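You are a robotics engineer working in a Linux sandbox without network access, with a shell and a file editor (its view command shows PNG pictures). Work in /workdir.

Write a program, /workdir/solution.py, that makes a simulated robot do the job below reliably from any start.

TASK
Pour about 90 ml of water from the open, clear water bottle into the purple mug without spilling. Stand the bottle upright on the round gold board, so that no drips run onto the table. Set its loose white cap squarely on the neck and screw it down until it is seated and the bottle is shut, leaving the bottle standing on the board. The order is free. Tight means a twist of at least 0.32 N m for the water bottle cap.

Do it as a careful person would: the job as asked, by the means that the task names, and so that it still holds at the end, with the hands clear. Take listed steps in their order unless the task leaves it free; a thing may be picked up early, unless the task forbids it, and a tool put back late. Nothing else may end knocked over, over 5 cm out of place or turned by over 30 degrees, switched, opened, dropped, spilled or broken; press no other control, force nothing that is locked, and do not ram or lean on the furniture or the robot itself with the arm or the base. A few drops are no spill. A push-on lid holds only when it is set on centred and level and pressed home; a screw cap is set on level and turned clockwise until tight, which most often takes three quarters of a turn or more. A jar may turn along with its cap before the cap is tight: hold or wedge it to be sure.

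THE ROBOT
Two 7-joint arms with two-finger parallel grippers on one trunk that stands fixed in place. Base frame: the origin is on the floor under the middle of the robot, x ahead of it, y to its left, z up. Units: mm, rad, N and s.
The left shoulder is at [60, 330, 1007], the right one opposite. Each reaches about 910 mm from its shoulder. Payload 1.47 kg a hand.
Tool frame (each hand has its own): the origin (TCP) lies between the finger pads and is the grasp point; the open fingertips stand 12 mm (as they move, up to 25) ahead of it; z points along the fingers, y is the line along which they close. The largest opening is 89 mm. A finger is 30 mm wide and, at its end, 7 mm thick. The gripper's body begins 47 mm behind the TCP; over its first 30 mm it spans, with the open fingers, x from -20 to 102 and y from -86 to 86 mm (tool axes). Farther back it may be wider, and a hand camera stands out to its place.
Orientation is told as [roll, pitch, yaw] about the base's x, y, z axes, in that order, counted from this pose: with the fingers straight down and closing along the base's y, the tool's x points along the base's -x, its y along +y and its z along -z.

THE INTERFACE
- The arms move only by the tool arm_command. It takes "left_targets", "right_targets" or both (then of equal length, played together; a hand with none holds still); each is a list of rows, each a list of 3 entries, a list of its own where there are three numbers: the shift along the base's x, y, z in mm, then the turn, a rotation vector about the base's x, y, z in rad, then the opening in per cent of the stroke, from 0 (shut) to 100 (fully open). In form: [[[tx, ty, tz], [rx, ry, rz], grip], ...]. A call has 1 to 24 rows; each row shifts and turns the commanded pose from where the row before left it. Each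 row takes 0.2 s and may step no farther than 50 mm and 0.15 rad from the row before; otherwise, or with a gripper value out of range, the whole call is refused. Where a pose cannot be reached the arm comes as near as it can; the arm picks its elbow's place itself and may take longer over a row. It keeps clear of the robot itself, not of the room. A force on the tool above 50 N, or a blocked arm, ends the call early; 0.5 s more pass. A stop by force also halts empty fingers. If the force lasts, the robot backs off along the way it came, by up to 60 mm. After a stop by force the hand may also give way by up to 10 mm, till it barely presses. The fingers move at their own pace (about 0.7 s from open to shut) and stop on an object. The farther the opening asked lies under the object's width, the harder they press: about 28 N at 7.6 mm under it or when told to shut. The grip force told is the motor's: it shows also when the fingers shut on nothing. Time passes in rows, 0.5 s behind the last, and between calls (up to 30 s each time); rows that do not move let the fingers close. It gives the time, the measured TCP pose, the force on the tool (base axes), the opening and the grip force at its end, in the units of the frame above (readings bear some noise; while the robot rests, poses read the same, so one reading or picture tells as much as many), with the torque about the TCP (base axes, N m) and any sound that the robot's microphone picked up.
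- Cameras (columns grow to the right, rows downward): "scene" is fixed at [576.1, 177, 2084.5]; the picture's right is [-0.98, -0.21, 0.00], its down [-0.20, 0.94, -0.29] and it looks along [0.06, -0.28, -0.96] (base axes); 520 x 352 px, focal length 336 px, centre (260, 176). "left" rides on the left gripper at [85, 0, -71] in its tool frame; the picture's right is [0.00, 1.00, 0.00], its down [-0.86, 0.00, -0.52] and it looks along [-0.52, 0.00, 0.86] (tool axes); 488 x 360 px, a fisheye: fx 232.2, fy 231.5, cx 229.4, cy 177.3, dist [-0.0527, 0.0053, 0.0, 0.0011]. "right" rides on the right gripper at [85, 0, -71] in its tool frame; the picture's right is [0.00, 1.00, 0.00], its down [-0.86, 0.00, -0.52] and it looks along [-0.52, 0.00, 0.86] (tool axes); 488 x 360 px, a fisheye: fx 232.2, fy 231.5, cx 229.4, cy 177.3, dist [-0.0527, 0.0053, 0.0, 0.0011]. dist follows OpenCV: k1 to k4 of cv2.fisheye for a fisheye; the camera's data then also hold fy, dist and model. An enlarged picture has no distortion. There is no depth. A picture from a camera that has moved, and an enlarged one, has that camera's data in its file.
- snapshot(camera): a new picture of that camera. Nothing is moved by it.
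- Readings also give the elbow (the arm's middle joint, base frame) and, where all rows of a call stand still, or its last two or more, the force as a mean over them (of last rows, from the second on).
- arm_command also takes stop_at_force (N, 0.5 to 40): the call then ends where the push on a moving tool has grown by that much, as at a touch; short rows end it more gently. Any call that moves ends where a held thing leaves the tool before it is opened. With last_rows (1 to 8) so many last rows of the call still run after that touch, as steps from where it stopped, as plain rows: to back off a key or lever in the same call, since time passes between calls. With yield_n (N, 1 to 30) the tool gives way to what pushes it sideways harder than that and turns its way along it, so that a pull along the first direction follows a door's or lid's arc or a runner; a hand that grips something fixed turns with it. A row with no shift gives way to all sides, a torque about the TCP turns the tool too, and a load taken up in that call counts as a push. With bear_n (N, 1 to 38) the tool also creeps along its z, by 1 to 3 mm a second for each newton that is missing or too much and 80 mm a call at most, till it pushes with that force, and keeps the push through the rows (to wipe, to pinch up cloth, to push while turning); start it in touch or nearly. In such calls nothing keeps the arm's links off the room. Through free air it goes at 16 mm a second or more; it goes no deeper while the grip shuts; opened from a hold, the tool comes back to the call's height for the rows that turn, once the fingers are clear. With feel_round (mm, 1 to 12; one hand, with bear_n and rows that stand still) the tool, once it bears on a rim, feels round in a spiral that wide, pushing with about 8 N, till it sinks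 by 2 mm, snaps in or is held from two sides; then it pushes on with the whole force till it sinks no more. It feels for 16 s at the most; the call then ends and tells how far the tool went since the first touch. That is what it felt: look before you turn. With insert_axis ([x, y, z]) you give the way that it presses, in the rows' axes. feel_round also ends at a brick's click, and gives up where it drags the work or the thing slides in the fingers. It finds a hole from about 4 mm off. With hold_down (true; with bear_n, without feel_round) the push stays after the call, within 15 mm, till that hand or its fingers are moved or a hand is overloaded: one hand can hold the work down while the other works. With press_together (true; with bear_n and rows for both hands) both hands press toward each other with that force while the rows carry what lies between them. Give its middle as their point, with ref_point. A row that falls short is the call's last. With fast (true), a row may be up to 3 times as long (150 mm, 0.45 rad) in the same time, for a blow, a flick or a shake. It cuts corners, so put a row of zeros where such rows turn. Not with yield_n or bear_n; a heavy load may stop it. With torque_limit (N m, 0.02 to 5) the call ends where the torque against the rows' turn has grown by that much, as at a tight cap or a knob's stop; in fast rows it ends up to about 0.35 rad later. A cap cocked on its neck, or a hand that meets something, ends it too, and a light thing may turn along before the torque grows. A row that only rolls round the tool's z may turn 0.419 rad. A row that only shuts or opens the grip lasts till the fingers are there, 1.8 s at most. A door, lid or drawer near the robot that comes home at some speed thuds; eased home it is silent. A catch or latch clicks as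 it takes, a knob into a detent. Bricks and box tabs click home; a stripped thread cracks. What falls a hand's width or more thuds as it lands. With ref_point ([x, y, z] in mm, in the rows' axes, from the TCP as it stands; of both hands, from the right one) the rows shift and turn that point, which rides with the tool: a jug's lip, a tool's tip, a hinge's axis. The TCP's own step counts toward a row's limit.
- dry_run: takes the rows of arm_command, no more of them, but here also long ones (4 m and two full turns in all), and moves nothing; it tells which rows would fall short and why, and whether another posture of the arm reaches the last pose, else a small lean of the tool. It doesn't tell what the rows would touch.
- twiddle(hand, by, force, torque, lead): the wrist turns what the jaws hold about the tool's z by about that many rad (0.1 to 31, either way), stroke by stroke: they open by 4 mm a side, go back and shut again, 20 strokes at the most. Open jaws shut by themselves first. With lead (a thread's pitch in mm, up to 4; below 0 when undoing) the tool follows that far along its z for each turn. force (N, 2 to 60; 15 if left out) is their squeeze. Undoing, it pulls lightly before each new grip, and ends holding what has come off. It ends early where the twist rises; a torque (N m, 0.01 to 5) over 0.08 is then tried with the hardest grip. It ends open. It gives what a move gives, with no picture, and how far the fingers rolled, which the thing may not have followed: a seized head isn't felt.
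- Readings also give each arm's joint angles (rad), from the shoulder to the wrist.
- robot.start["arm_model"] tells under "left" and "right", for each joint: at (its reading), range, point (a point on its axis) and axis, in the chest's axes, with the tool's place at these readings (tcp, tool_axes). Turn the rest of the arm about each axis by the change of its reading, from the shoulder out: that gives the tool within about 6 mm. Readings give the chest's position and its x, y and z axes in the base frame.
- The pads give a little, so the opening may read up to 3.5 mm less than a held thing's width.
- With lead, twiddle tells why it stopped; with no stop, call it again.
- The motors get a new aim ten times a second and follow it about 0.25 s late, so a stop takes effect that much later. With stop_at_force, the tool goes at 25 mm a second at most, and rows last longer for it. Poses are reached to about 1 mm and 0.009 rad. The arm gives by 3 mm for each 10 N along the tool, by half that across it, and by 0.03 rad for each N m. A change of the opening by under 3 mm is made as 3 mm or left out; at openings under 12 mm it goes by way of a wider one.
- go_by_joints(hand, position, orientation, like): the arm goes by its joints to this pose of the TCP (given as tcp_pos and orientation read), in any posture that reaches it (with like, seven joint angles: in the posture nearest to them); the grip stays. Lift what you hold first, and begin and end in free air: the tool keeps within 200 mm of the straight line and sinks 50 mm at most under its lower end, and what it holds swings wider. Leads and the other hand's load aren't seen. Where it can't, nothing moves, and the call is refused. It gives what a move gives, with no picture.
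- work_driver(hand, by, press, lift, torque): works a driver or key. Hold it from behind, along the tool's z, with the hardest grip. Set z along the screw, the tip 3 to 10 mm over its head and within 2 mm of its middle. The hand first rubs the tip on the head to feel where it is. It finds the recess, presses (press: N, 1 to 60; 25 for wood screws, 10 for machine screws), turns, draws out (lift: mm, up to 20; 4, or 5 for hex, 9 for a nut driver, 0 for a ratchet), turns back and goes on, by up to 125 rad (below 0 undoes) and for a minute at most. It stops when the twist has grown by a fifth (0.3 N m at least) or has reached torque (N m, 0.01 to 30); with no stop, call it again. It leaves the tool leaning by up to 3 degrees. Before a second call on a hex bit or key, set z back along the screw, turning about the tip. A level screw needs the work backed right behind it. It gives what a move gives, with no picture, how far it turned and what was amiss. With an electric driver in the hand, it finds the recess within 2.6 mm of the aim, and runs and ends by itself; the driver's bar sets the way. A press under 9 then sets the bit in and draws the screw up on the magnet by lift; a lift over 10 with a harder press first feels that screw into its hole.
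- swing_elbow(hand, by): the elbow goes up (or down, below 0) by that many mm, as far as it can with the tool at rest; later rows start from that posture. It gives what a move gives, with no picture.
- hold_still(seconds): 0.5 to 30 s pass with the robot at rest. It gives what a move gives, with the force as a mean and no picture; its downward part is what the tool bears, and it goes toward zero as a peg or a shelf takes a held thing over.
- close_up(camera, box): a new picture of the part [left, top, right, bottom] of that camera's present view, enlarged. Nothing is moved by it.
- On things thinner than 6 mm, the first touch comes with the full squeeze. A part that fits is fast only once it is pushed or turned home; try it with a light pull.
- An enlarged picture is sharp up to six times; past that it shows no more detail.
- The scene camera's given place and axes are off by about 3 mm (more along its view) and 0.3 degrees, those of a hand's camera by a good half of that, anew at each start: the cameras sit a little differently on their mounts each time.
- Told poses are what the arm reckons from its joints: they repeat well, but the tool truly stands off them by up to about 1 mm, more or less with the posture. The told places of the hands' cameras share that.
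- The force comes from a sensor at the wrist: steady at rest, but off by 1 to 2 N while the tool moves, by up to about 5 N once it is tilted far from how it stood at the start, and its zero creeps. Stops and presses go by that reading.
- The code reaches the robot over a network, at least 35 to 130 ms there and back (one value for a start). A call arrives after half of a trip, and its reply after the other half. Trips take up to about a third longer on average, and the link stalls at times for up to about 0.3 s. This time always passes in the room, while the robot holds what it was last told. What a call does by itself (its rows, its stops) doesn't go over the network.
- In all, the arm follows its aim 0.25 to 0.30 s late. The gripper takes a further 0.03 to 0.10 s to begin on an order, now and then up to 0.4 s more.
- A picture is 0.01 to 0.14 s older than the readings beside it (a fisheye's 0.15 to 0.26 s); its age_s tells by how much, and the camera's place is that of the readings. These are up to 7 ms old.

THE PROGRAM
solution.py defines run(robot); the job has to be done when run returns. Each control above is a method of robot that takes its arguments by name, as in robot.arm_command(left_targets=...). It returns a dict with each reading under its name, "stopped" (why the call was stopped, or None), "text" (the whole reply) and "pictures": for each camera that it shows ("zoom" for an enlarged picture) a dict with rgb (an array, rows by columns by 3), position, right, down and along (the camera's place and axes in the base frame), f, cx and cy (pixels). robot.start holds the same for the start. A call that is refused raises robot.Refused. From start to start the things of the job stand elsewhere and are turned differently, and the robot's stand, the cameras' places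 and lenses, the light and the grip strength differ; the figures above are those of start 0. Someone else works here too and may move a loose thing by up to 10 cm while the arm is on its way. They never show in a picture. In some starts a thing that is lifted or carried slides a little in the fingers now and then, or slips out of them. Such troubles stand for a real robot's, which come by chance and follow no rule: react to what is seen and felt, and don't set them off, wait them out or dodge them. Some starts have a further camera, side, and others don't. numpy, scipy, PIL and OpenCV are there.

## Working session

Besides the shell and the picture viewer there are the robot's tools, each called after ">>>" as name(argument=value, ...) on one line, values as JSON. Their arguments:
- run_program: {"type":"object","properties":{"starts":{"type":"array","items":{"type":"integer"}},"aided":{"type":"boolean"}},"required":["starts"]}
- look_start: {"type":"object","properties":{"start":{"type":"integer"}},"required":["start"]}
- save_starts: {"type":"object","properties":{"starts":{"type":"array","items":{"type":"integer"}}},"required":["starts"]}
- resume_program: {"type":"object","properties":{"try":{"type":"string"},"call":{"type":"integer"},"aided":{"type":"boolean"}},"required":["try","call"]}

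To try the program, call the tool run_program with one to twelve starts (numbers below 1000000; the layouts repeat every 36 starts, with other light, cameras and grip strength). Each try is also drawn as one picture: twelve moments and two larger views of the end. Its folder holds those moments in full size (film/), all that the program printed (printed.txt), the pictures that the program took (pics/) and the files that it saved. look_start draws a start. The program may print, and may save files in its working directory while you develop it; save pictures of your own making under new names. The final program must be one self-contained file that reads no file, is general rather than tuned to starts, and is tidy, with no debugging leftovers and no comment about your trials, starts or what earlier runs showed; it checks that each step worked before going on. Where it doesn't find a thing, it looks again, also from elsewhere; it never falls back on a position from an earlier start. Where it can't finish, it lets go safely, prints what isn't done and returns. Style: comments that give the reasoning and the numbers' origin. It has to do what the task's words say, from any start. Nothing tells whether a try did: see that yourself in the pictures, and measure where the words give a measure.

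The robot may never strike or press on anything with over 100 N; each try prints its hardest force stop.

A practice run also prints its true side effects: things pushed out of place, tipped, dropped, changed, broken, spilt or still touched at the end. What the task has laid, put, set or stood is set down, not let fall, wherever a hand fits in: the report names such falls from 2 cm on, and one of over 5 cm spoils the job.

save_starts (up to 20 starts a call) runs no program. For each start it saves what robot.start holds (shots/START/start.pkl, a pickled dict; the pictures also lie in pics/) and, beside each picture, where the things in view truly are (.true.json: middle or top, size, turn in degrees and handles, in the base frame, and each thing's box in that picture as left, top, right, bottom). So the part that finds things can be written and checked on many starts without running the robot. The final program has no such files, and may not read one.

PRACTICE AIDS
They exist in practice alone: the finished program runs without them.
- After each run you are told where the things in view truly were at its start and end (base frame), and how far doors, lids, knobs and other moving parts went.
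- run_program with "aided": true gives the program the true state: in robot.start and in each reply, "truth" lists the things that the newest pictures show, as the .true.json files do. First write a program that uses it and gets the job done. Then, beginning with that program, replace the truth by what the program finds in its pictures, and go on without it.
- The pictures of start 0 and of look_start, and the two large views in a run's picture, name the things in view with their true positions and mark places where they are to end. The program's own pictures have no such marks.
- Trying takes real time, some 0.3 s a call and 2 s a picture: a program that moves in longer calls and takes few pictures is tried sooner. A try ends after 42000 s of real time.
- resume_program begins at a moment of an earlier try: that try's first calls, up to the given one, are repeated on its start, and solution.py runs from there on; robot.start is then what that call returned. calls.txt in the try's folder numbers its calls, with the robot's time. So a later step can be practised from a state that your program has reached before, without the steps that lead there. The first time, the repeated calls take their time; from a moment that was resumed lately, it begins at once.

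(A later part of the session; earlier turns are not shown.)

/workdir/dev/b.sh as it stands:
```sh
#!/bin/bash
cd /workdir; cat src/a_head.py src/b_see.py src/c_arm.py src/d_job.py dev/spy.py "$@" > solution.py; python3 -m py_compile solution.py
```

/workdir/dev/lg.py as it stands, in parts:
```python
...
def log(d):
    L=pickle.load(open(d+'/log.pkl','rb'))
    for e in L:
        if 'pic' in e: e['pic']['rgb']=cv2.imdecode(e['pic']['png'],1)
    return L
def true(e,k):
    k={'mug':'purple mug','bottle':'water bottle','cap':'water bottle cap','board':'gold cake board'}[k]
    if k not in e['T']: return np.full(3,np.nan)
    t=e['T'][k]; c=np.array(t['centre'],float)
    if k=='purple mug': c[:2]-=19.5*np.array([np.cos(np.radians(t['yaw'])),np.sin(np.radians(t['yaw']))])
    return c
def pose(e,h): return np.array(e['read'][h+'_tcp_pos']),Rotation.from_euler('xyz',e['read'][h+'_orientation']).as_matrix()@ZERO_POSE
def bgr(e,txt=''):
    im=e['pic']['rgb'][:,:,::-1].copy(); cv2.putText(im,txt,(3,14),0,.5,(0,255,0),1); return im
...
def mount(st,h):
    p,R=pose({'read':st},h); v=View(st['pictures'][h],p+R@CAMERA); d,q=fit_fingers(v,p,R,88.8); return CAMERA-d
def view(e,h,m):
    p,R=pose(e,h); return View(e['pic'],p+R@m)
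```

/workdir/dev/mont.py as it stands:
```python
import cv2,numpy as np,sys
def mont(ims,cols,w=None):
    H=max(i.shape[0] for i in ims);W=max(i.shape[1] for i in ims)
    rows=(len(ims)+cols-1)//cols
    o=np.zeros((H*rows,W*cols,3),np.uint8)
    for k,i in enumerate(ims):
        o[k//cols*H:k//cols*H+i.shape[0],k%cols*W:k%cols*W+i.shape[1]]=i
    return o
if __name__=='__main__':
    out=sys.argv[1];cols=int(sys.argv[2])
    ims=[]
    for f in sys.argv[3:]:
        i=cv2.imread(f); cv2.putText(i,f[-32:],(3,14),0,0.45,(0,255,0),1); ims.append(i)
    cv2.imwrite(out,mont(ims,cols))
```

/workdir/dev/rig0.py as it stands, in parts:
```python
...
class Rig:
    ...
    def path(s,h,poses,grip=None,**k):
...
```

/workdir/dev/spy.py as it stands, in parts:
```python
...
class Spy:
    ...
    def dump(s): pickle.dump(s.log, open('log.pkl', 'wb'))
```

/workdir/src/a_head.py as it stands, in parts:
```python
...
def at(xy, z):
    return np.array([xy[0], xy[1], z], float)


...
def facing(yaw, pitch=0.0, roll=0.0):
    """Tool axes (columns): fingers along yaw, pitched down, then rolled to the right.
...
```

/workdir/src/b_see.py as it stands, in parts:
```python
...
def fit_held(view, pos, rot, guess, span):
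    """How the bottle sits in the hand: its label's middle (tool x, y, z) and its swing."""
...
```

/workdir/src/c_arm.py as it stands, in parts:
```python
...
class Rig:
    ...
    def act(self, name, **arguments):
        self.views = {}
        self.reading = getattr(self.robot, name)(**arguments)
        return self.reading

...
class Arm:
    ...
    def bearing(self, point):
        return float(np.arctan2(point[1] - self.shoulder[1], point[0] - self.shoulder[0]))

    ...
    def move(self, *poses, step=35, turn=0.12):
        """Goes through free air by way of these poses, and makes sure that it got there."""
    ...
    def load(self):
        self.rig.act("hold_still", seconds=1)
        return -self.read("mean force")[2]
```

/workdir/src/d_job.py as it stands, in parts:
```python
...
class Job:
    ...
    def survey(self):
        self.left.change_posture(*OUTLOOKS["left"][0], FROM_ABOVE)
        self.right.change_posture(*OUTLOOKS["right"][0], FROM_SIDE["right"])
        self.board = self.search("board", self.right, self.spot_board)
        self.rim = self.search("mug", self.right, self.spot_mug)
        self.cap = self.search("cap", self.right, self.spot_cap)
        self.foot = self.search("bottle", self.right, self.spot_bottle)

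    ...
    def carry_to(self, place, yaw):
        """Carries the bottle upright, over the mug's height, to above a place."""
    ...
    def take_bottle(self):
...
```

View /workdir/dev/m1.png

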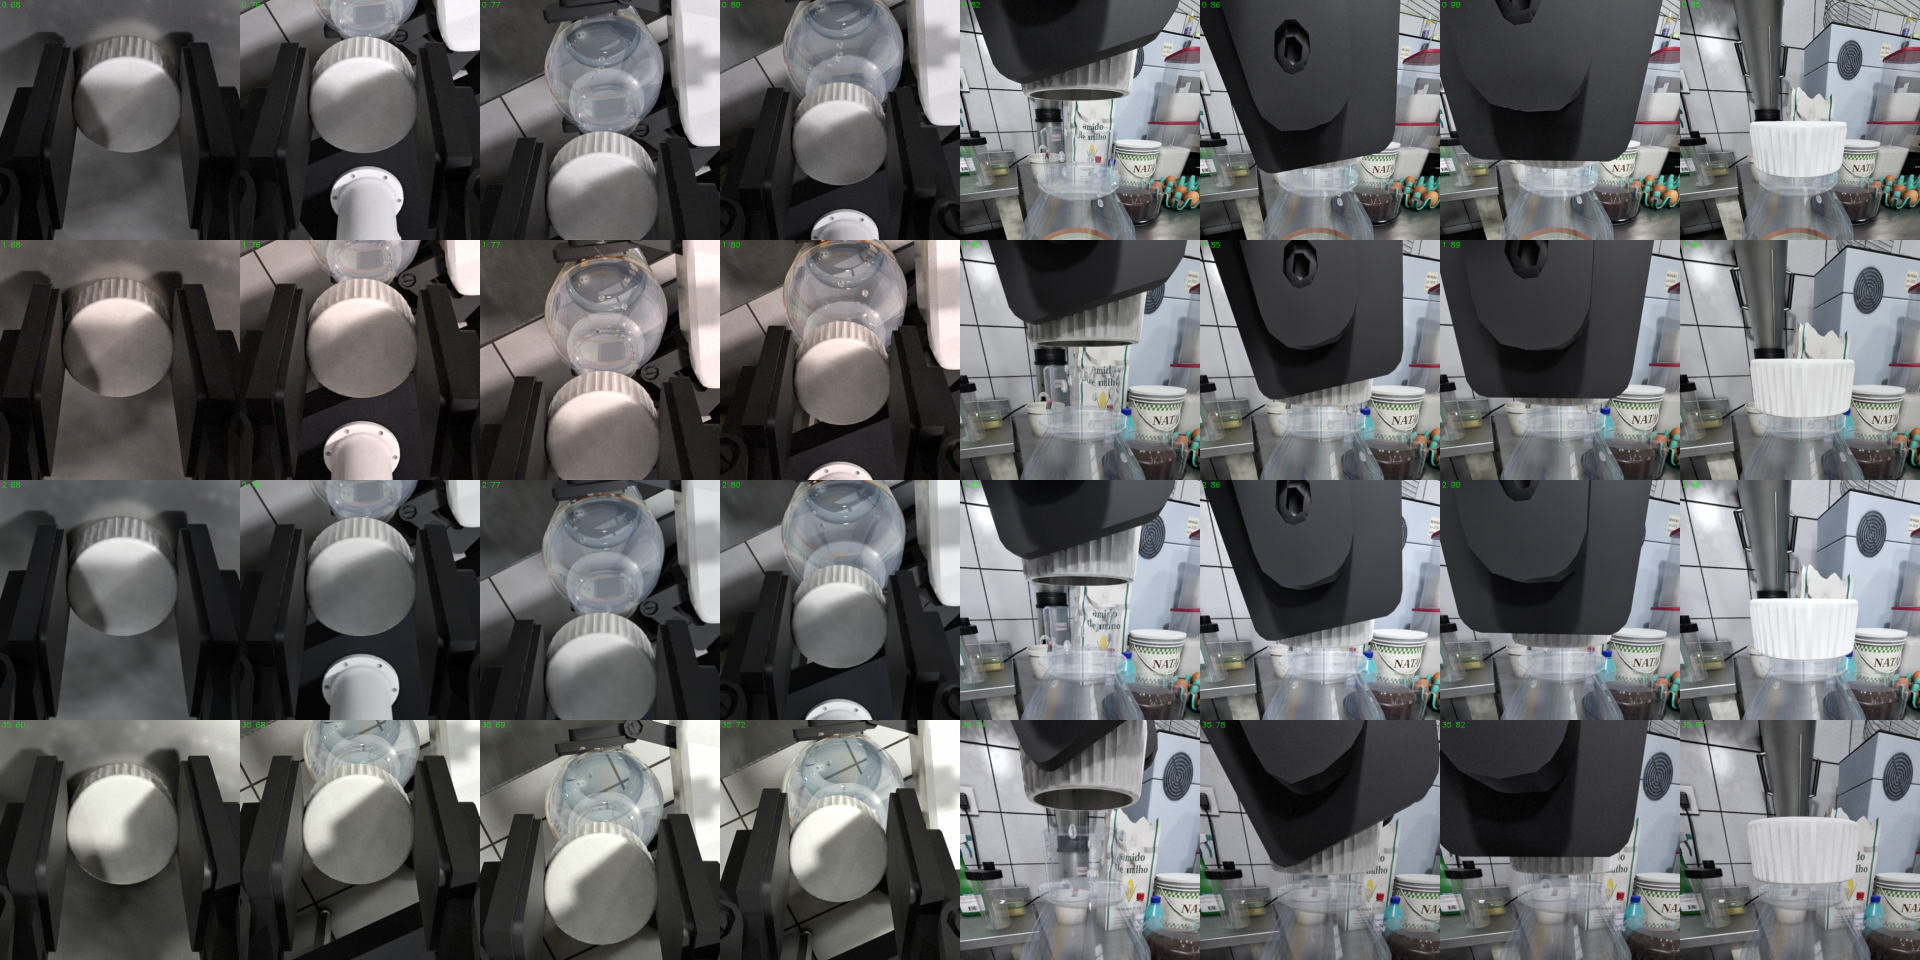

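```bash
cd /workdir && cat > dev/w3.py <<'E'
import sys; sys.path.insert(0,'/workdir/dev')
from lg import *
for s in (0,1,2,35):
    L=log(f'runs/013_start{s}'); st=pickle.load(open(f'shots/{s}/start.pkl','rb')); m=mount(st,'right'); print(s, m, mount(st,'left'))
    for i,e in enumerate(L):
        if e['name']=='snapshot' and ({'set_cap_on','screw_cap_down','stand_bottle'}&set(e['stack']) or e['stack'][2]=='grasp_cap' or 'grasp_bottle' in e['stack'][:2]):
            p,R=pose(e,'right'); pl,Rl=pose(e,'left'); o=''
            if 'check_hold' in e['stack'] or 'grasp_bottle' in e['stack']:
                h,q=fit_held(view(e,'right',m),p,R,[0,0,-4,0],[25,2.5,17,.25]); o=f'{h*[1,1,1,57]} {q:.2f}'
            print(' ',i,e['args']['camera'],e['stack'][1:3],'B in R',R.T@(true(e,'bottle')-p),'C in R',R.T@(true(e,'cap')-p),'C in L',Rl.T@(true(e,'cap')-pl),o)
print(L[-1]['T']['water bottle cap'],L[-1]['T']['water bottle'])
E
python3 dev/w3.py; python3 dev/lg.py runs/013_start35 60 99
```

```text
0 [ 83.3  -1.  -69.1] [ 86.7   1.7 -69.9]
  15 right ['grasp_bottle', 'take_bottle'] B in R [-18.5   0.2  -4.1] C in R [-117.9  150.9 -331.7] C in L [137.3 588.3 434.2] [-2.2  0.3 -2.4 -1.4] 0.57
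  67 left ['look_closely', 'grasp_cap'] B in R [-19.4   0.1  -4.5] C in R [-235.  -307.7  126.3] C in L [-2.3  0.  20.2] 
  72 right ['check_hold', 'carry_to'] B in R [-25.1  -0.   -5.2] C in R [ 63.4   0.6 145.3] C in L [-2.1 -0.5 20.2] [-15.5   0.3  11.5   8.2] 0.41
  74 right ['check_hold', 'set_cap_on'] B in R [-24.8   0.1  -5.9] C in R [136.1  -0.8  -9.6] C in L [-2.1 -0.5 20. ] [-14.4   0.3  10.4   8.4] 0.38
  75 left ['look_closely', 'set_cap_on'] B in R [-24.8   0.1  -5.9] C in R [136.1  -0.8  -9.6] C in L [-2.1 -0.5 20. ] 
  79 left ['look_closely', 'set_cap_on'] B in R [-24.7   0.1  -5.4] C in R [97.2 -0.9 -8.3] C in L [-2.4  0.  20.4] 
  81 right ['look_closely', 'set_cap_on'] B in R [-24.7   0.1  -5.4] C in R [97.2 -0.9 -8.3] C in L [-2.4  0.  20.4] 
  85 right ['look_closely', 'set_cap_on'] B in R [-24.6   0.2  -5.4] C in R [79.4  0.5 -8.4] C in L [-2.1 -0.1 20.2] 
  89 right ['look_closely', 'screw_cap_down'] B in R [-25.4  -0.2  -5.3] C in R [79.6 -0.3 -7.9] C in L [-0.2 -0.1 20.5] 
  94 right ['look_closely', 'screw_cap_down'] B in R [-25.4  -0.   -5.5] C in R [76.6 -0.1 -8. ] C in L [120.6 362.3 187.6] 
  98 right ['check_hold', 'carry_to'] B in R [-25.1   0.1  -6. ] C in R [75.9  0.2 -7.6] C in L [457.3 550.2 191.2] [-6.9 -0.2 -5.7 -2. ] 0.46
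  100 right ['check_hold', 'stand_bottle'] B in R [-25.6  -0.   -5.1] C in R [76.4 -0.1 -7. ] C in L [467.3 539.3 294.6] [-7.3  0.  -5.4 -2.1] 0.47
  105 right ['bottle_is_there', 'stand_bottle'] B in R [-24.1   1.  106. ] C in R [ 76.9   1.7 105.6] C in L [463.6 538.3 312.2] 
1 [ 87.8   0.2 -71.7] [ 85.   -1.  -72.6]
  15 right ['grasp_bottle', 'take_bottle'] B in R [-20.    0.1  -2.5] C in R [-118.6  134.7 -192.3] C in L [136.9 587.8 435.5] [-3.   0.2 -1.2 -0.9] 0.54
  67 left ['look_closely', 'grasp_cap'] B in R [-19.9  -0.1  -3.6] C in R [-239.3 -307.6  124.5] C in L [-3.7  0.  22.2] 
  72 right ['check_hold', 'carry_to'] B in R [-20.3   0.1  -3.2] C in R [ 56.1   0.5 149.5] C in L [-3.7  0.1 22.6] [-3.   0.3 -1.5 -0.7] 0.55
  74 right ['check_hold', 'set_cap_on'] B in R [-20.5   0.1  -3.3] C in R [139.5  -0.4  -1.5] C in L [-3.6 -0.  22.6] [-3.1  0.3 -1.5 -0.7] 0.55
  75 left ['look_closely', 'set_cap_on'] B in R [-20.5   0.1  -3.3] C in R [139.5  -0.4  -1.5] C in L [-3.6 -0.  22.6] 
  79 left ['look_closely', 'set_cap_on'] B in R [-21.    0.4  -3.1] C in R [99.   0.  -1.2] C in L [-3.9 -0.2 22.5] 
  81 right ['look_closely', 'set_cap_on'] B in R [-20.    0.4  -3.1] C in R [99.   0.  -1.2] C in L [-3.9 -0.2 22.5] 
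  84 right ['look_closely', 'set_cap_on'] B in R [-20.2   0.4  -3.7] C in R [83.8  0.3 -1.5] C in L [-3.5 -0.4 22.7] 
  88 right ['look_closely', 'screw_cap_down'] B in R [-20.9   0.7  -3.2] C in R [84.1  0.5 -1.2] C in L [ 0.2 -0.7 21.1] 
  93 right ['look_closely', 'screw_cap_down'] B in R [-20.1   0.4  -3.2] C in R [80.9  0.6 -2.2] C in L [119.1 362.5 184. ] 
  97 right ['check_hold', 'carry_to'] B in R [-20.4  -0.3  -3.4] C in R [80.6  0.6 -2.3] C in L [387.7 435.2 172.9] [-2.3  0.  -2.1  0. ] 0.52
  99 right ['check_hold', 'stand_bottle'] B in R [-20.2   0.3  -4. ] C in R [80.8  0.5 -2. ] C in L [395.8 416.2 277. ] [-2.7  0.3 -1.8 -0.4] 0.53
  104 right ['bottle_is_there', 'stand_bottle'] B in R [-20.9   0.4 106.6] C in R [ 80.1  -0.1 108.1] C in L [389.5 416.2 296. ] 
2 [ 87.    1.  -70.2] [ 88.1  -0.9 -72.3]
  15 right ['grasp_bottle', 'take_bottle'] B in R [-19.3   0.3  -1.6] C in R [-118.3  134.5 -356.2] C in L [137.8 587.3 435.3] [-3.1  0.2  0.1 -1.1] 0.51
  67 left ['look_closely', 'grasp_cap'] B in R [-20.    0.5  -2.1] C in R [-240.  -308.6  120.8] C in L [-3.3 -0.1 22.2] 
  72 right ['check_hold', 'carry_to'] B in R [-19.5   0.4  -1.5] C in R [ 57.6   1.2 150.2] C in L [-3.5 -0.2 22.2] [-3.4 -0.2  0.1 -1.1] 0.53
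  74 right ['check_hold', 'set_cap_on'] B in R [-19.8   0.4  -1.2] C in R [139.2  -0.6   1.6] C in L [-3.6 -0.6 22.2] [-3.3  0.2  0.1 -0.9] 0.51
  75 left ['look_closely', 'set_cap_on'] B in R [-19.8   0.4  -1.2] C in R [139.2  -0.6   1.6] C in L [-3.6 -0.6 22.2] 
  79 left ['look_closely', 'set_cap_on'] B in R [-19.5   0.   -1.3] C in R [100.5  -0.7   0.6] C in L [-3.2 -0.1 22.1] 
  81 right ['look_closely', 'set_cap_on'] B in R [-19.5   0.   -1.3] C in R [100.5  -0.7   0.6] C in L [-3.2 -0.1 22.1] 
  85 right ['look_closely', 'set_cap_on'] B in R [-19.5   0.6  -1.2] C in R [84.5 -0.4 -1.8] C in L [-3.6  0.4 22.2] 
  89 right ['look_closely', 'screw_cap_down'] B in R [-19.1   0.2  -1.3] C in R [84.9  0.6 -1.4] C in L [ 0.7  0.  21.4] 
  94 right ['look_closely', 'screw_cap_down'] B in R [-19.6   0.6  -2.1] C in R [81.4  0.  -2.5] C in L [117.2 364.4 187.5] 
  98 right ['check_hold', 'carry_to'] B in R [-19.8   0.2  -2.4] C in R [81.2 -0.1 -3. ] C in L [441.1 541.6 187.9] [-4.1 -0.2 -0.6 -1.2] 0.51
  100 right ['check_hold', 'stand_bottle'] B in R [-19.5   0.1  -3.1] C in R [81.5 -0.3 -2.3] C in L [451.5 528.3 292.6] [-4.1 -0.2 -0.6 -1.2] 0.49
  105 right ['bottle_is_there', 'stand_bottle'] B in R [-18.8   0.6 107.4] C in R [ 82.2   0.7 107. ] C in L [446.1 527.4 311.8] 
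35 [ 83.    2.  -69.8] [ 83.6  -2.  -71. ]
  15 right ['grasp_bottle', 'take_bottle'] B in R [-19.   -0.3  -2.4] C in R [-118.6  153.1 -403.6] C in L [187.7 638.5 447.1] [-1.6 -0.5 -0.9 -1.2] 0.57
  59 left ['look_closely', 'grasp_cap'] B in R [-19.   -0.3  -2.5] C in R [-239.3 -246.3  153.7] C in L [-8.3 -1.1 22.4] 
  64 right ['check_hold', 'carry_to'] B in R [-18.8  -0.   -2.5] C in R [ 58.2  -0.7 151.7] C in L [-7.4 -0.9 21.8] [-1.4 -0.3 -0.7 -1.4] 0.58
  66 right ['check_hold', 'set_cap_on'] B in R [-19.1  -0.   -2.3] C in R [139.9   1.2  -0.2] C in L [-7.3 -0.9 21.7] [-1.6 -0.3 -1.  -1.2] 0.56
  67 left ['look_closely', 'set_cap_on'] B in R [-19.1  -0.   -2.3] C in R [139.9   1.2  -0.2] C in L [-7.3 -0.9 21.7] 
  71 left ['look_closely', 'set_cap_on'] B in R [-19.1   0.7  -2.8] C in R [101.9   0.3   0.9] C in L [-8.2 -1.3 22.1] 
  73 right ['look_closely', 'set_cap_on'] B in R [-19.1   0.7  -2.8] C in R [101.9   0.3   0.9] C in L [-8.2 -1.3 22.1] 
  77 right ['look_closely', 'set_cap_on'] B in R [-20.5   0.4  -1.8] C in R [84.5  0.1 -5. ] C in L [-7.9 -0.5 21.9] 
  81 right ['look_closely', 'screw_cap_down'] B in R [-19.4   0.7  -1.8] C in R [84.6  1.  -5.1] C in L [ 1.7 -1.2 21.2] 
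  86 right ['look_closely', 'screw_cap_down'] B in R [-19.2   0.   -2.9] C in R [81.8  0.4 -2.9] C in L [119.6 363.4 186. ] 
  90 right ['check_hold', 'carry_to'] B in R [-20.2   0.8  -3.3] C in R [80.8  0.8 -1.9] C in L [428.7 545.6 181.5] [-1.7 -0.5 -1.5 -0.9] 0.59
  92 right ['check_hold', 'stand_bottle'] B in R [-20.1  -0.2  -2.3] C in R [80.9 -0.4 -2.8] C in L [402.1 546.4 275.8] [-1.6 -0.6 -1.2 -1.1] 0.58
  97 right ['bottle_is_there', 'stand_bottle'] B in R [-18.8   0.7 106.8] C in R [ 82.2   0.8 106.8] C in L [397.2 547.4 294.2] 
{'name': 'water bottle cap', 'centre': [799.0, -78.0, 1110.0], 'size': [32.0, 32.0, 14.0], 'yaw': 88.0, 'tilt': 0, 'foot_top_z': [1103.0, 1117.0]} {'name': 'water bottle', 'centre': [799.0, -78.0, 1009.0], 'size': [65.0, 63.0, 212.0], 'yaw': -84.0, 'tilt': 0, 'foot_top_z': [903.0, 1114.0]}
60 78.0 close_up left look_closely<grasp_cap<take_cap<_run_code<_run_mod [ 635.1 -168.8  930.8] [ 0.5 -0.1  1.2] 32.0 B [ 195.7  262.4 -127.4] 
61 79.9 arm_comm left grasp_cap<take_cap [ 598.4 -136.2 1039.8] [ 0.2 -0.1  0. ] 32.0 B  
62 82.5 arm_comm left set_cap_on<_run_code [ 503.5  111.6 1228. ] [ 0.1 -0.1 -0.3] 32.0 B  
63 86.8 arm_comm right carry_to<set_cap_on [ 455.8  -31.8 1145.8] [ 0.1  0.1 -2.5] 58.4 B  
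64 86.8 snapshot right check_hold<carry_to<set_cap_on<_run_code [ 455.8  -31.8 1145.8] [ 0.1  0.1 -2.5] 58.4 B [-18.8  -0.   -2.5] 
65 89.1 arm_comm right set_cap_on<_run_code [ 504.8  111.2 1065.1] [ 0.1  0.  -2.4] 58.4 B  
66 89.1 snapshot right check_hold<set_cap_on<_run_code<_run_module_as_mai [ 504.8  111.2 1065.1] [ 0.1  0.  -2.4] 58.4 B [-19.1  -0.   -2.3] 
67 89.1 snapshot left look_closely<set_cap_on<_run_code<_run_module_as_m [ 503.7  111.1 1227.8] [-0.2  0.2 -0.3] 32.0 B [-72.5   1.7 166.7] 
68 89.1 close_up left look_closely<set_cap_on<_run_code<_run_module_as_m [ 503.7  111.1 1227.8] [-0.2  0.2 -0.3] 32.0 B [-72.1   2.6 166.9] 
69 89.1 close_up left look_closely<set_cap_on<_run_code<_run_module_as_m [ 503.7  111.1 1227.8] [-0.2  0.2 -0.3] 32.0 B [-72.1   2.6 166.9] 
70 91.0 arm_comm left set_cap_on<_run_code [ 503.1  111.5 1190.5] [-0.6  0.3 -0.1] 32.0 B  
71 91.0 snapshot left look_closely<set_cap_on<_run_code<_run_module_as_m [ 503.1  111.5 1190.5] [-0.6  0.3 -0.1] 32.0 B [-56.6   2.9 133. ] 
72 91.0 close_up left look_closely<set_cap_on<_run_code<_run_module_as_m [ 503.1  111.5 1190.5] [-0.6  0.3 -0.1] 32.0 B [-56.6   2.9 133. ] 
73 91.0 snapshot right look_closely<set_cap_on<_run_code<_run_module_as_m [ 504.3  110.9 1065.1] [ 0.2 -0.2 -2.4] 58.4 B [-19.1   0.7  -2.8] 
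74 91.0 close_up right look_closely<set_cap_on<_run_code<_run_module_as_m [ 504.3  110.9 1065.1] [ 0.2 -0.2 -2.4] 58.4 B [-19.1   0.7  -2.8] 
75 93.2 arm_comm left touch<set_cap_on<_run_code [ 502.9  110.7 1180.4] [-0.1  0.1  1.1] 32.0 B  stopped in row 5 (left hand): the force on the tool changed by as much as was asked; the commanded pose now lies on the row's line, as far along as the tool got
76 105.2 arm_comm left set_cap_on<_run_code<_run_module_as_main [ 500.1  105.1 1169.2] [0.4 0.6 1.8] 32.0 B  stopped in row 2 (left hand): it sank and bears again, or is held from two sides; the commanded pose is now the measured one
77 105.2 snapshot right look_closely<set_cap_on<_run_code<_run_module_as_m [ 504.1  109.8 1061.5] [-0.5 -0.8 -4.6] 58.0 B [-20.5   0.4  -1.8] 
78 105.2 close_up right look_closely<set_cap_on<_run_code<_run_module_as_m [ 504.1  109.8 1061.5] [-0.5 -0.8 -4.6] 58.0 B [-20.5   0.4  -1.8] 
79 106.5 arm_comm left grip<set_cap_on<_run_code [ 500.3  105.1 1168.6] [-0.2  0.2 -0.1] 43.9 B  
80 108.0 arm_comm left screw_cap_down<_run_code [ 500.9  104.7 1166.2] [-0.3  0.1 -0.1] 43.9 B  
81 108.0 snapshot right look_closely<screw_cap_down<_run_code<_run_module_ [ 503.9  110.  1060.4] [ 0.3 -0.1 -2.4] 58.0 B [-19.4   0.7  -1.8] 
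82 108.0 close_up right look_closely<screw_cap_down<_run_code<_run_module_ [ 503.9  110.  1060.4] [ 0.3 -0.1 -2.4] 58.0 B [-19.4   0.7  -1.8] 
83 134.7 twiddle left screw_cap_down<_run_code<_run_module_as_main [ 503.7  104.2 1164. ] [-0.1  0.  -0.3] 47.6 B  the twist at the wrist rose to the torque asked for
84 135.9 arm_comm left shift<screw_cap_down [ 503.9  105.1 1209.2] [-0.3  0.3  0. ] 44.9 B  
85 138.9 arm_comm left screw_cap_down<_run_code [ 338.2  470.5 1289.1] [-0.5  0.3 -0.5] 44.9 B  
86 138.9 snapshot right look_closely<screw_cap_down<_run_code<_run_module_ [ 503.9  109.8 1060.2] [ 0.2  0.  -2.5] 57.6 B [-19.2   0.   -2.9] 
87 138.9 close_up right look_closely<screw_cap_down<_run_code<_run_module_ [ 503.9  109.8 1060.2] [ 0.2  0.  -2.5] 57.6 B [-19.2   0.   -2.9] 
88 138.9 dry_run right reaches<standing_place<stand_on_board<_run_code<_r [ 503.9  109.8 1060.2] [ 0.2  0.  -2.5] 57.6 B  
89 142.7 arm_comm right carry_to<stand_bottle<stand_on_board [ 800.8  -74.1 1146.2] [ 0.1 -0.1 -2.8] 57.6 B  
90 142.7 snapshot right check_hold<carry_to<stand_bottle<stand_on_board [ 800.8  -74.1 1146.2] [ 0.1 -0.1 -2.8] 57.6 B [-20.2   0.8  -3.3] 
91 145.3 arm_comm right stand_bottle<stand_on_board [ 801.7  -74.7 1048.1] [ 0.4  0.  -2.5] 57.6 B  
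92 145.3 snapshot right check_hold<stand_bottle<stand_on_board<_run_code [ 801.7  -74.7 1048.1] [ 0.4  0.  -2.5] 57.6 B [-20.1  -0.2  -2.3] 
93 146.5 arm_comm right stand_bottle<stand_on_board [ 800.3  -75.1 1035.9] [ 0.  -0.2 -2.4] 57.6 B  
94 148.1 arm_comm right touch<stand_bottle<stand_on_board [ 800.9  -75.8 1028.6] [ 0.5  0.  -0.3] 57.6 B  stopped in row 5 (right hand): the force on the tool changed by as much as was asked; the commanded pose now lies on the row's line, as far along as the tool got
95 149.5 arm_comm right grip<stand_bottle<stand_on_board [ 800.5  -74.9 1028.7] [0.2 0.  0.3] 88.8 B  
96 151.3 arm_comm right shift<stand_bottle<stand_on_board [ 722.5 -152.5 1027.8] [ 0.2  0.  -0.5] 88.8 B  
97 151.3 snapshot right bottle_is_there<stand_bottle<stand_on_board<_run_c [ 722.5 -152.5 1027.8] [ 0.2  0.  -0.5] 88.8 B [-18.8   0.7 106.8] 
98 153.1 arm_comm right stand_on_board<_run_code [ 665.6 -209.1 1174. ] [ 0.3 -0.2 -0.2] 88.8 B  
```

```bash
cd /workdir && cat > dev/x3.py <<'E'
def run(robot):
    S = Spy(robot); j = Job(S); t0=time.time()
    try:
        j.survey()
        print('err', *[(k, (p - S.true(k))[:2]) for k, p in (('board', j.board), ('mug', j.rim), ('cap', j.cap), ('bottle', j.foot))])
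        j.take_bottle(); print('content', round(j.content), j.hold, j.bias, 't', S.last['t'])
        p = at((660, 0), 1140); y = j.right.bearing(p) + .5
        j.carry_to(p, y)
        j.right.move((p, facing(y)), (p, facing(y, 0, 1.2)), (p, facing(y, 0, 2.3)))
        j.rig.act('hold_still', seconds=12)
    except Trouble as e: print('TROUBLE', e)
    finally: S.dump()
E
dev/b.sh dev/x3.py
cat > dev/w4.py <<'E'
import sys; sys.path.insert(0,'/workdir/dev')
from lg import *
L=log('runs/013_start0')
cv2.imwrite('dev/m1.png',mont([cv2.resize(bgr(L[i],str(i)),None,fx=1.5,fy=1.5) for i in (15,72,74,[i for i,e in enumerate(L) if 'tip' in e['stack'] and 'pic' in e][0])],2))
E
python3 dev/w4.py
```

```text
(no output)
```

>>> run_program(starts=[0,1,2,4,35,5,19,23,25,29], aided=true)

```text
start 0: the program ran to its end; ended at 40 s after 22 calls; force stops 0; side effects: water bottle tipped; spilled 210 ml or g; water bottle is still touched; something was spilt; picture: runs/014_start0/film.png
truly, at the start (base frame, mm): water bottle middle [520.0, 235.0, 1006.0], turned -71.0 degrees; purple mug middle [606.0, -446.0, 946.0], turned -161.0 degrees; gold cake board middle [867.0, -63.0, 901.0], turned 20.0 degrees; water bottle cap middle [588.0, -118.0, 907.0], turned 0.0 degrees
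truly, at the end (base frame, mm): water bottle middle [648.0, 7.0, 1153.0], turned -146.0 degrees; purple mug middle [606.0, -446.0, 946.0], turned -161.0 degrees; gold cake board middle [867.0, -63.0, 901.0], turned 20.0 degrees; water bottle cap middle [588.0, -118.0, 907.0], turned 0.0 degrees; shaker lid middle [335.0, 780.0, 1093.0], turned 0.0 degrees; shaker cup middle [335.0, 780.0, 1005.0], turned 0.0 degrees
err ('board', array([ 1., -5.])) ('mug', array([-0.8, -2.3])) ('cap', array([-0.9, -4.3])) ('bottle', array([-0.8, -7.5]))
content 207 [-0.1  0.   0.1  0. ] [-2.4  0.3  0.  -0. ] t 19.7

start 1: the program ran to its end; ended at 42 s after 22 calls; force stops 0; side effects: water bottle tipped; spilled 227 ml or g; water bottle is still touched; something was spilt; picture: runs/014_start1/film.png
truly, at the start (base frame, mm): water bottle middle [531.0, 107.0, 1006.0], turned 34.0 degrees; purple mug middle [799.0, -344.0, 946.0], turned -171.0 degrees; gold cake board middle [794.0, 57.0, 901.0], turned 174.0 degrees
truly, at the end (base frame, mm): water bottle middle [646.0, 6.0, 1154.0], turned 82.0 degrees; purple mug middle [799.0, -344.0, 946.0], turned -171.0 degrees; gold cake board middle [794.0, 57.0, 901.0], turned 174.0 degrees; water bottle cap middle [588.0, -118.0, 907.0], turned 0.0 degrees; shaker lid middle [335.0, 780.0, 1093.0], turned 0.0 degrees; shaker cup middle [335.0, 780.0, 1005.0], turned 0.0 degrees
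err ('board', array([2., 3.])) ('mug', array([-0.8, -1.6])) ('cap', array([nan, nan])) ('bottle', array([2.1, 1.1]))
content 196 [-0.9  0.  -0.4  0. ] [-2.1  0.2  0.  -0. ] t 21.8

start 2: the program ran to its end; ended at 40 s after 22 calls; force stops 0; side effects: water bottle tipped; spilled 219 ml or g; water bottle is still touched; something was spilt; picture: runs/014_start2/film.png
truly, at the start (base frame, mm): water bottle middle [539.0, 257.0, 1006.0], turned -109.0 degrees; purple mug middle [633.0, -466.0, 946.0], turned 18.0 degrees; gold cake board middle [859.0, -53.0, 901.0], turned -7.0 degrees; water bottle cap middle [588.0, -118.0, 907.0], turned 0.0 degrees
truly, at the end (base frame, mm): water bottle middle [648.0, 6.0, 1154.0], turned -119.0 degrees; purple mug middle [633.0, -466.0, 946.0], turned 18.0 degrees; gold cake board middle [859.0, -53.0, 901.0], turned -7.0 degrees; water bottle cap middle [588.0, -118.0, 907.0], turned 0.0 degrees; shaker lid middle [335.0, 780.0, 1093.0], turned 0.0 degrees; shaker cup middle [335.0, 780.0, 1005.0], turned 0.0 degrees
err ('board', array([-3., -3.])) ('mug', array([-1.7,  0.6])) ('cap', array([-2.6, -1.1])) ('bottle', array([-1.6,  1.2]))
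content 200 [-0.1  0.  -0.1  0. ] [-3.2  0.2  0.  -0. ] t 19.1

start 4: the program ran to its end; ended at 38 s after 22 calls; force stops 0; side effects: water bottle tipped; spilled 214 ml or g; water bottle is still touched; something was spilt; picture: runs/014_start4/film.png
truly, at the start (base frame, mm): water bottle middle [634.0, 84.0, 1006.0], turned -26.0 degrees; purple mug middle [638.0, -408.0, 946.0], turned -154.0 degrees; gold cake board middle [853.0, -17.0, 901.0], turned 84.0 degrees
truly, at the end (base frame, mm): water bottle middle [648.0, 10.0, 1154.0], turned 144.0 degrees; purple mug middle [638.0, -408.0, 946.0], turned -154.0 degrees; gold cake board middle [853.0, -17.0, 901.0], turned 84.0 degrees; water bottle cap middle [638.0, -118.0, 907.0], turned 0.0 degrees; shaker lid middle [385.0, 780.0, 1093.0], turned 0.0 degrees; shaker cup middle [385.0, 780.0, 1005.0], turned 0.0 degrees
err ('board', array([-1.,  1.])) ('mug', array([-1.4, -0.9])) ('cap', array([nan, nan])) ('bottle', array([-0.1,  1.8]))
content 220 [-0.7  0.   3.7  0. ] [-3.  0.  0. -0.] t 18.9

start 35: the program ran to its end; ended at 41 s after 22 calls; force stops 0; side effects: water bottle tipped; spilled 281 ml or g; water bottle is still touched; something was spilt; picture: runs/014_start35/film.png
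truly, at the start (base frame, mm): water bottle middle [613.0, 259.0, 1006.0], turned -52.0 degrees; purple mug middle [696.0, -367.0, 946.0], turned 133.0 degrees; gold cake board middle [802.0, -72.0, 901.0], turned -172.0 degrees; water bottle cap middle [638.0, -168.0, 907.0], turned 0.0 degrees
truly, at the end (base frame, mm): water bottle middle [647.0, 3.0, 1152.0], turned -167.0 degrees; purple mug middle [696.0, -367.0, 946.0], turned 133.0 degrees; gold cake board middle [802.0, -72.0, 901.0], turned -172.0 degrees; water bottle cap middle [638.0, -168.0, 907.0], turned 0.0 degrees; shaker lid middle [385.0, 730.0, 1093.0], turned 0.0 degrees; shaker cup middle [385.0, 730.0, 1005.0], turned 0.0 degrees; clear cake dome middle [832.0, 372.0, 949.0], turned 0.0 degrees
err ('board', array([-2., -4.])) ('mug', array([-0.2,  0.6])) ('cap', array([-1.1, -0.1])) ('bottle', array([-0.6,  2.9]))
content 272 [ 1.  0. -6.  0.] [ 0.2 -0.5  0.  -0. ] t 20.6

start 5: the program ran to its end; ended at 74 s after 59 calls; force stops 0; side effects: water bottle tipped; spilled 262 ml or g; water bottle is still touched; something was spilt; picture: runs/014_start5/film.png
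truly, at the start (base frame, mm): water bottle middle [914.0, 168.0, 1006.0], turned 122.0 degrees; purple mug middle [333.0, -92.0, 946.0], turned 156.0 degrees; gold cake board middle [897.0, -124.0, 901.0], turned -39.0 degrees; water bottle cap middle [544.0, 137.0, 907.0], turned -45.0 degrees
truly, at the end (base frame, mm): water bottle middle [646.0, 4.0, 1153.0], turned 13.0 degrees; purple mug middle [333.0, -92.0, 946.0], turned 156.0 degrees; gold cake board middle [897.0, -124.0, 901.0], turned -39.0 degrees; water bottle cap middle [544.0, 137.0, 907.0], turned -45.0 degrees
truly, parts that move: gas lighter trigger slides from 0 (shut) to 6 (open) mm: -0 at the start, -0 to -0 on the way, -0 at the end
err ('board', array([-1.,  0.])) ('mug', array([-2.3, -2.3])) ('cap', array([-2.1, -3.8])) ('bottle', array([-4.4, -2.5]))
content 246 [ 0.7  0.  -3.7  0. ] [-2.7  0.2  0.  -0. ] t 53.9

start 19: the program ran to its end; ended at 74 s after 57 calls; force stops 0; side effects: water bottle tipped; spilled 288 ml or g; water bottle is still touched; something was spilt; picture: runs/014_start19/film.png
truly, at the start (base frame, mm): water bottle middle [581.0, 421.0, 1006.0], turned 117.0 degrees; purple mug middle [678.0, -242.0, 946.0], turned 11.0 degrees; gold cake board middle [613.0, 132.0, 901.0], turned 127.0 degrees; water bottle cap middle [588.0, -68.0, 907.0], turned 0.0 degrees
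truly, at the end (base frame, mm): water bottle middle [650.0, 7.0, 1152.0], turned 44.0 degrees; purple mug middle [678.0, -242.0, 946.0], turned 11.0 degrees; gold cake board middle [613.0, 132.0, 901.0], turned 127.0 degrees; water bottle cap middle [588.0, -68.0, 907.0], turned 0.0 degrees; shaker lid middle [335.0, 830.0, 1093.0], turned 0.0 degrees
truly, parts that move: gas lighter trigger slides from 0 (shut) to 6 (open) mm: -0 at the start, -0 to -0 on the way, -0 at the end
err ('board', array([-1., -4.])) ('mug', array([ 1.5, -2.7])) ('cap', array([ 0.5, -4.1])) ('bottle', array([ 1.6, -5.8]))
content 282 [1.1 0.  1.5 0. ] [-2.   0.3  0.  -0. ] t 54.3

start 23: the program ran to its end; ended at 25 s after 27 calls; force stops 0; side effects: water bottle is still touched; picture: runs/014_start23/film.png
truly, at the start (base frame, mm): water bottle middle [823.0, 276.0, 1006.0], turned 139.0 degrees; purple mug middle [803.0, -243.0, 946.0], turned -96.0 degrees; gold cake board middle [843.0, 72.0, 901.0], turned -8.0 degrees; water bottle cap middle [638.0, -68.0, 907.0], turned 0.0 degrees
truly, at the end (base frame, mm): water bottle middle [824.0, 275.0, 1030.0], turned 139.0 degrees; purple mug middle [803.0, -243.0, 946.0], turned -96.0 degrees; gold cake board middle [843.0, 72.0, 901.0], turned -8.0 degrees; clear cake dome middle [832.0, 472.0, 949.0], turned 0.0 degrees; chocolate cake middle [832.0, 472.0, 934.0], turned 0.0 degrees; black cake base middle [832.0, 472.0, 910.0], turned 0.0 degrees; eggshell middle [986.0, 417.0, 918.0], turned 1.0 degrees; gas lighter trigger middle [1056.0, 242.0, 910.0], slid to -0.0 (shut 0.0, open 6.0); egg middle [1033.0, 406.0, 932.0], turned 0.0 degrees; eggshell middle [987.0, 464.0, 921.0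], turned -2.0 degrees; gas lighter middle [1066.0, 262.0, 910.0], turned 104.0 degrees; egg middle [1039.0, 453.0, 932.0], turned 0.0 degrees; eggshell middle [1081.0, 407.0, 918.0], turned 10.0 degrees; egg middle [995.0, 514.0, 932.0], turned 0.0 degrees; eggshell middle [1044.0, 500.0, 919.0], turned 0.0 degrees; eggshell middle [1085.0, 455.0, 920.0], turned 0.0 degrees
truly, parts that move: gas lighter trigger slides from 0 (shut) to 6 (open) mm: -0 at the start, -0 to -0 on the way, -0 at the end
err ('board', array([1., 0.])) ('mug', array([3.3, 0.4])) ('cap', array([2.2, 0.5])) ('bottle', array([6.4, 8.4]))
TROUBLE there is no place in reach to stand the bottle

start 25: the program crashed; ended at 82 s after 74 calls; force stops 0; side effects: none; picture: runs/014_start25/film.png
truly, at the start (base frame, mm): water bottle middle [808.0, 214.0, 1006.0], turned -155.0 degrees; purple mug middle [555.0, -284.0, 946.0], turned 131.0 degrees; gold cake board middle [821.0, -76.0, 901.0], turned 156.0 degrees; water bottle cap middle [588.0, -118.0, 907.0], turned 0.0 degrees
truly, at the end (base frame, mm): water bottle middle [664.0, -143.0, 1006.0], turned 170.0 degrees; purple mug middle [555.0, -284.0, 946.0], turned 131.0 degrees; gold cake board middle [821.0, -76.0, 901.0], turned 156.0 degrees; shaker lid middle [335.0, 780.0, 1093.0], turned 0.0 degrees; shaker cup middle [335.0, 780.0, 1005.0], turned 0.0 degrees
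truly, parts that move: gas lighter trigger slides from 0 (shut) to 6 (open) mm: -0 at the start, -0 to -0 on the way, -0 at the end
err ('board', array([-1.,  0.])) ('mug', array([-1.5,  1. ])) ('cap', array([-1.8,  0.1])) ('bottle', array([-1.4,  5.6]))
Traceback (most recent call last):
  File "solution.py", line 957, in run
    j.take_bottle(); print('content', round(j.content), j.hold, j.bias, 't', S.last['t'])
    ~~~~~~~~~~~~~^^
  File "solution.py", line 712, in take_bottle
    self.bring_bottle_nearer()
    ~~~~~~~~~~~~~~~~~~~~~~~~^^
  File "solution.py", line 694, in bring_bottle_nearer
    arm.change_posture(*ready, FROM_SIDE["left"])
    ~~~~~~~~~~~~~~~~~~^^^^^^^^^^^^^^^^^^^^^^^^^^^
  File "solution.py", line 456, in change_posture
    self.rig.act("go_by_joints", hand=self.side, position=pos.tolist(),
    ~~~~~~~~~~~~^^^^^^^^^^^^^^^^^^^^^^^^^^^^^^^^^^^^^^^^^^^^^^^^^^^^^^^
  File "solution.py", line 368, in act
    self.reading = getattr(self.robot, name)(**arguments)
                   ~~~~~~~~~~~~~~~~~~~~~~~~~^^^^^^^^^^^^^
  File "solution.py", line 940, in call
    r = getattr(s.r, name)(**k); s.note(r)
Refused: it found no way there; nothing moved

start 29: the program ran to its end; ended at 84 s after 65 calls; force stops 0; side effects: water bottle tipped; spilled 249 ml or g; water bottle is still touched; something was spilt; picture: runs/014_start29/film.png
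truly, at the start (base frame, mm): water bottle middle [875.0, 210.0, 1006.0], turned 45.0 degrees; purple mug middle [816.0, -434.0, 946.0], turned 163.0 degrees; gold cake board middle [876.0, -108.0, 901.0], turned 124.0 degrees; water bottle cap middle [638.0, -118.0, 907.0], turned 0.0 degrees
truly, at the end (base frame, mm): water bottle middle [646.0, 6.0, 1153.0], turned 71.0 degrees; purple mug middle [816.0, -434.0, 946.0], turned 163.0 degrees; gold cake board middle [876.0, -108.0, 901.0], turned 124.0 degrees; water bottle cap middle [638.0, -118.0, 907.0], turned 0.0 degrees; shaker lid middle [385.0, 780.0, 1093.0], turned 0.0 degrees; shaker cup middle [385.0, 780.0, 1005.0], turned 0.0 degrees
truly, parts that move: gas lighter trigger slides from 0 (shut) to 6 (open) mm: -0 at the start, -0 to -0 on the way, -0 at the end
err ('board', array([4., 0.])) ('mug', array([-1.6, -0.5])) ('cap', array([-0.9, -0.3])) ('bottle', array([1.5, 2.4]))
content 247 [ 0.3  0.  -2.1  0. ] [-1.5  1.2  0.  -0. ] t 64.1
```

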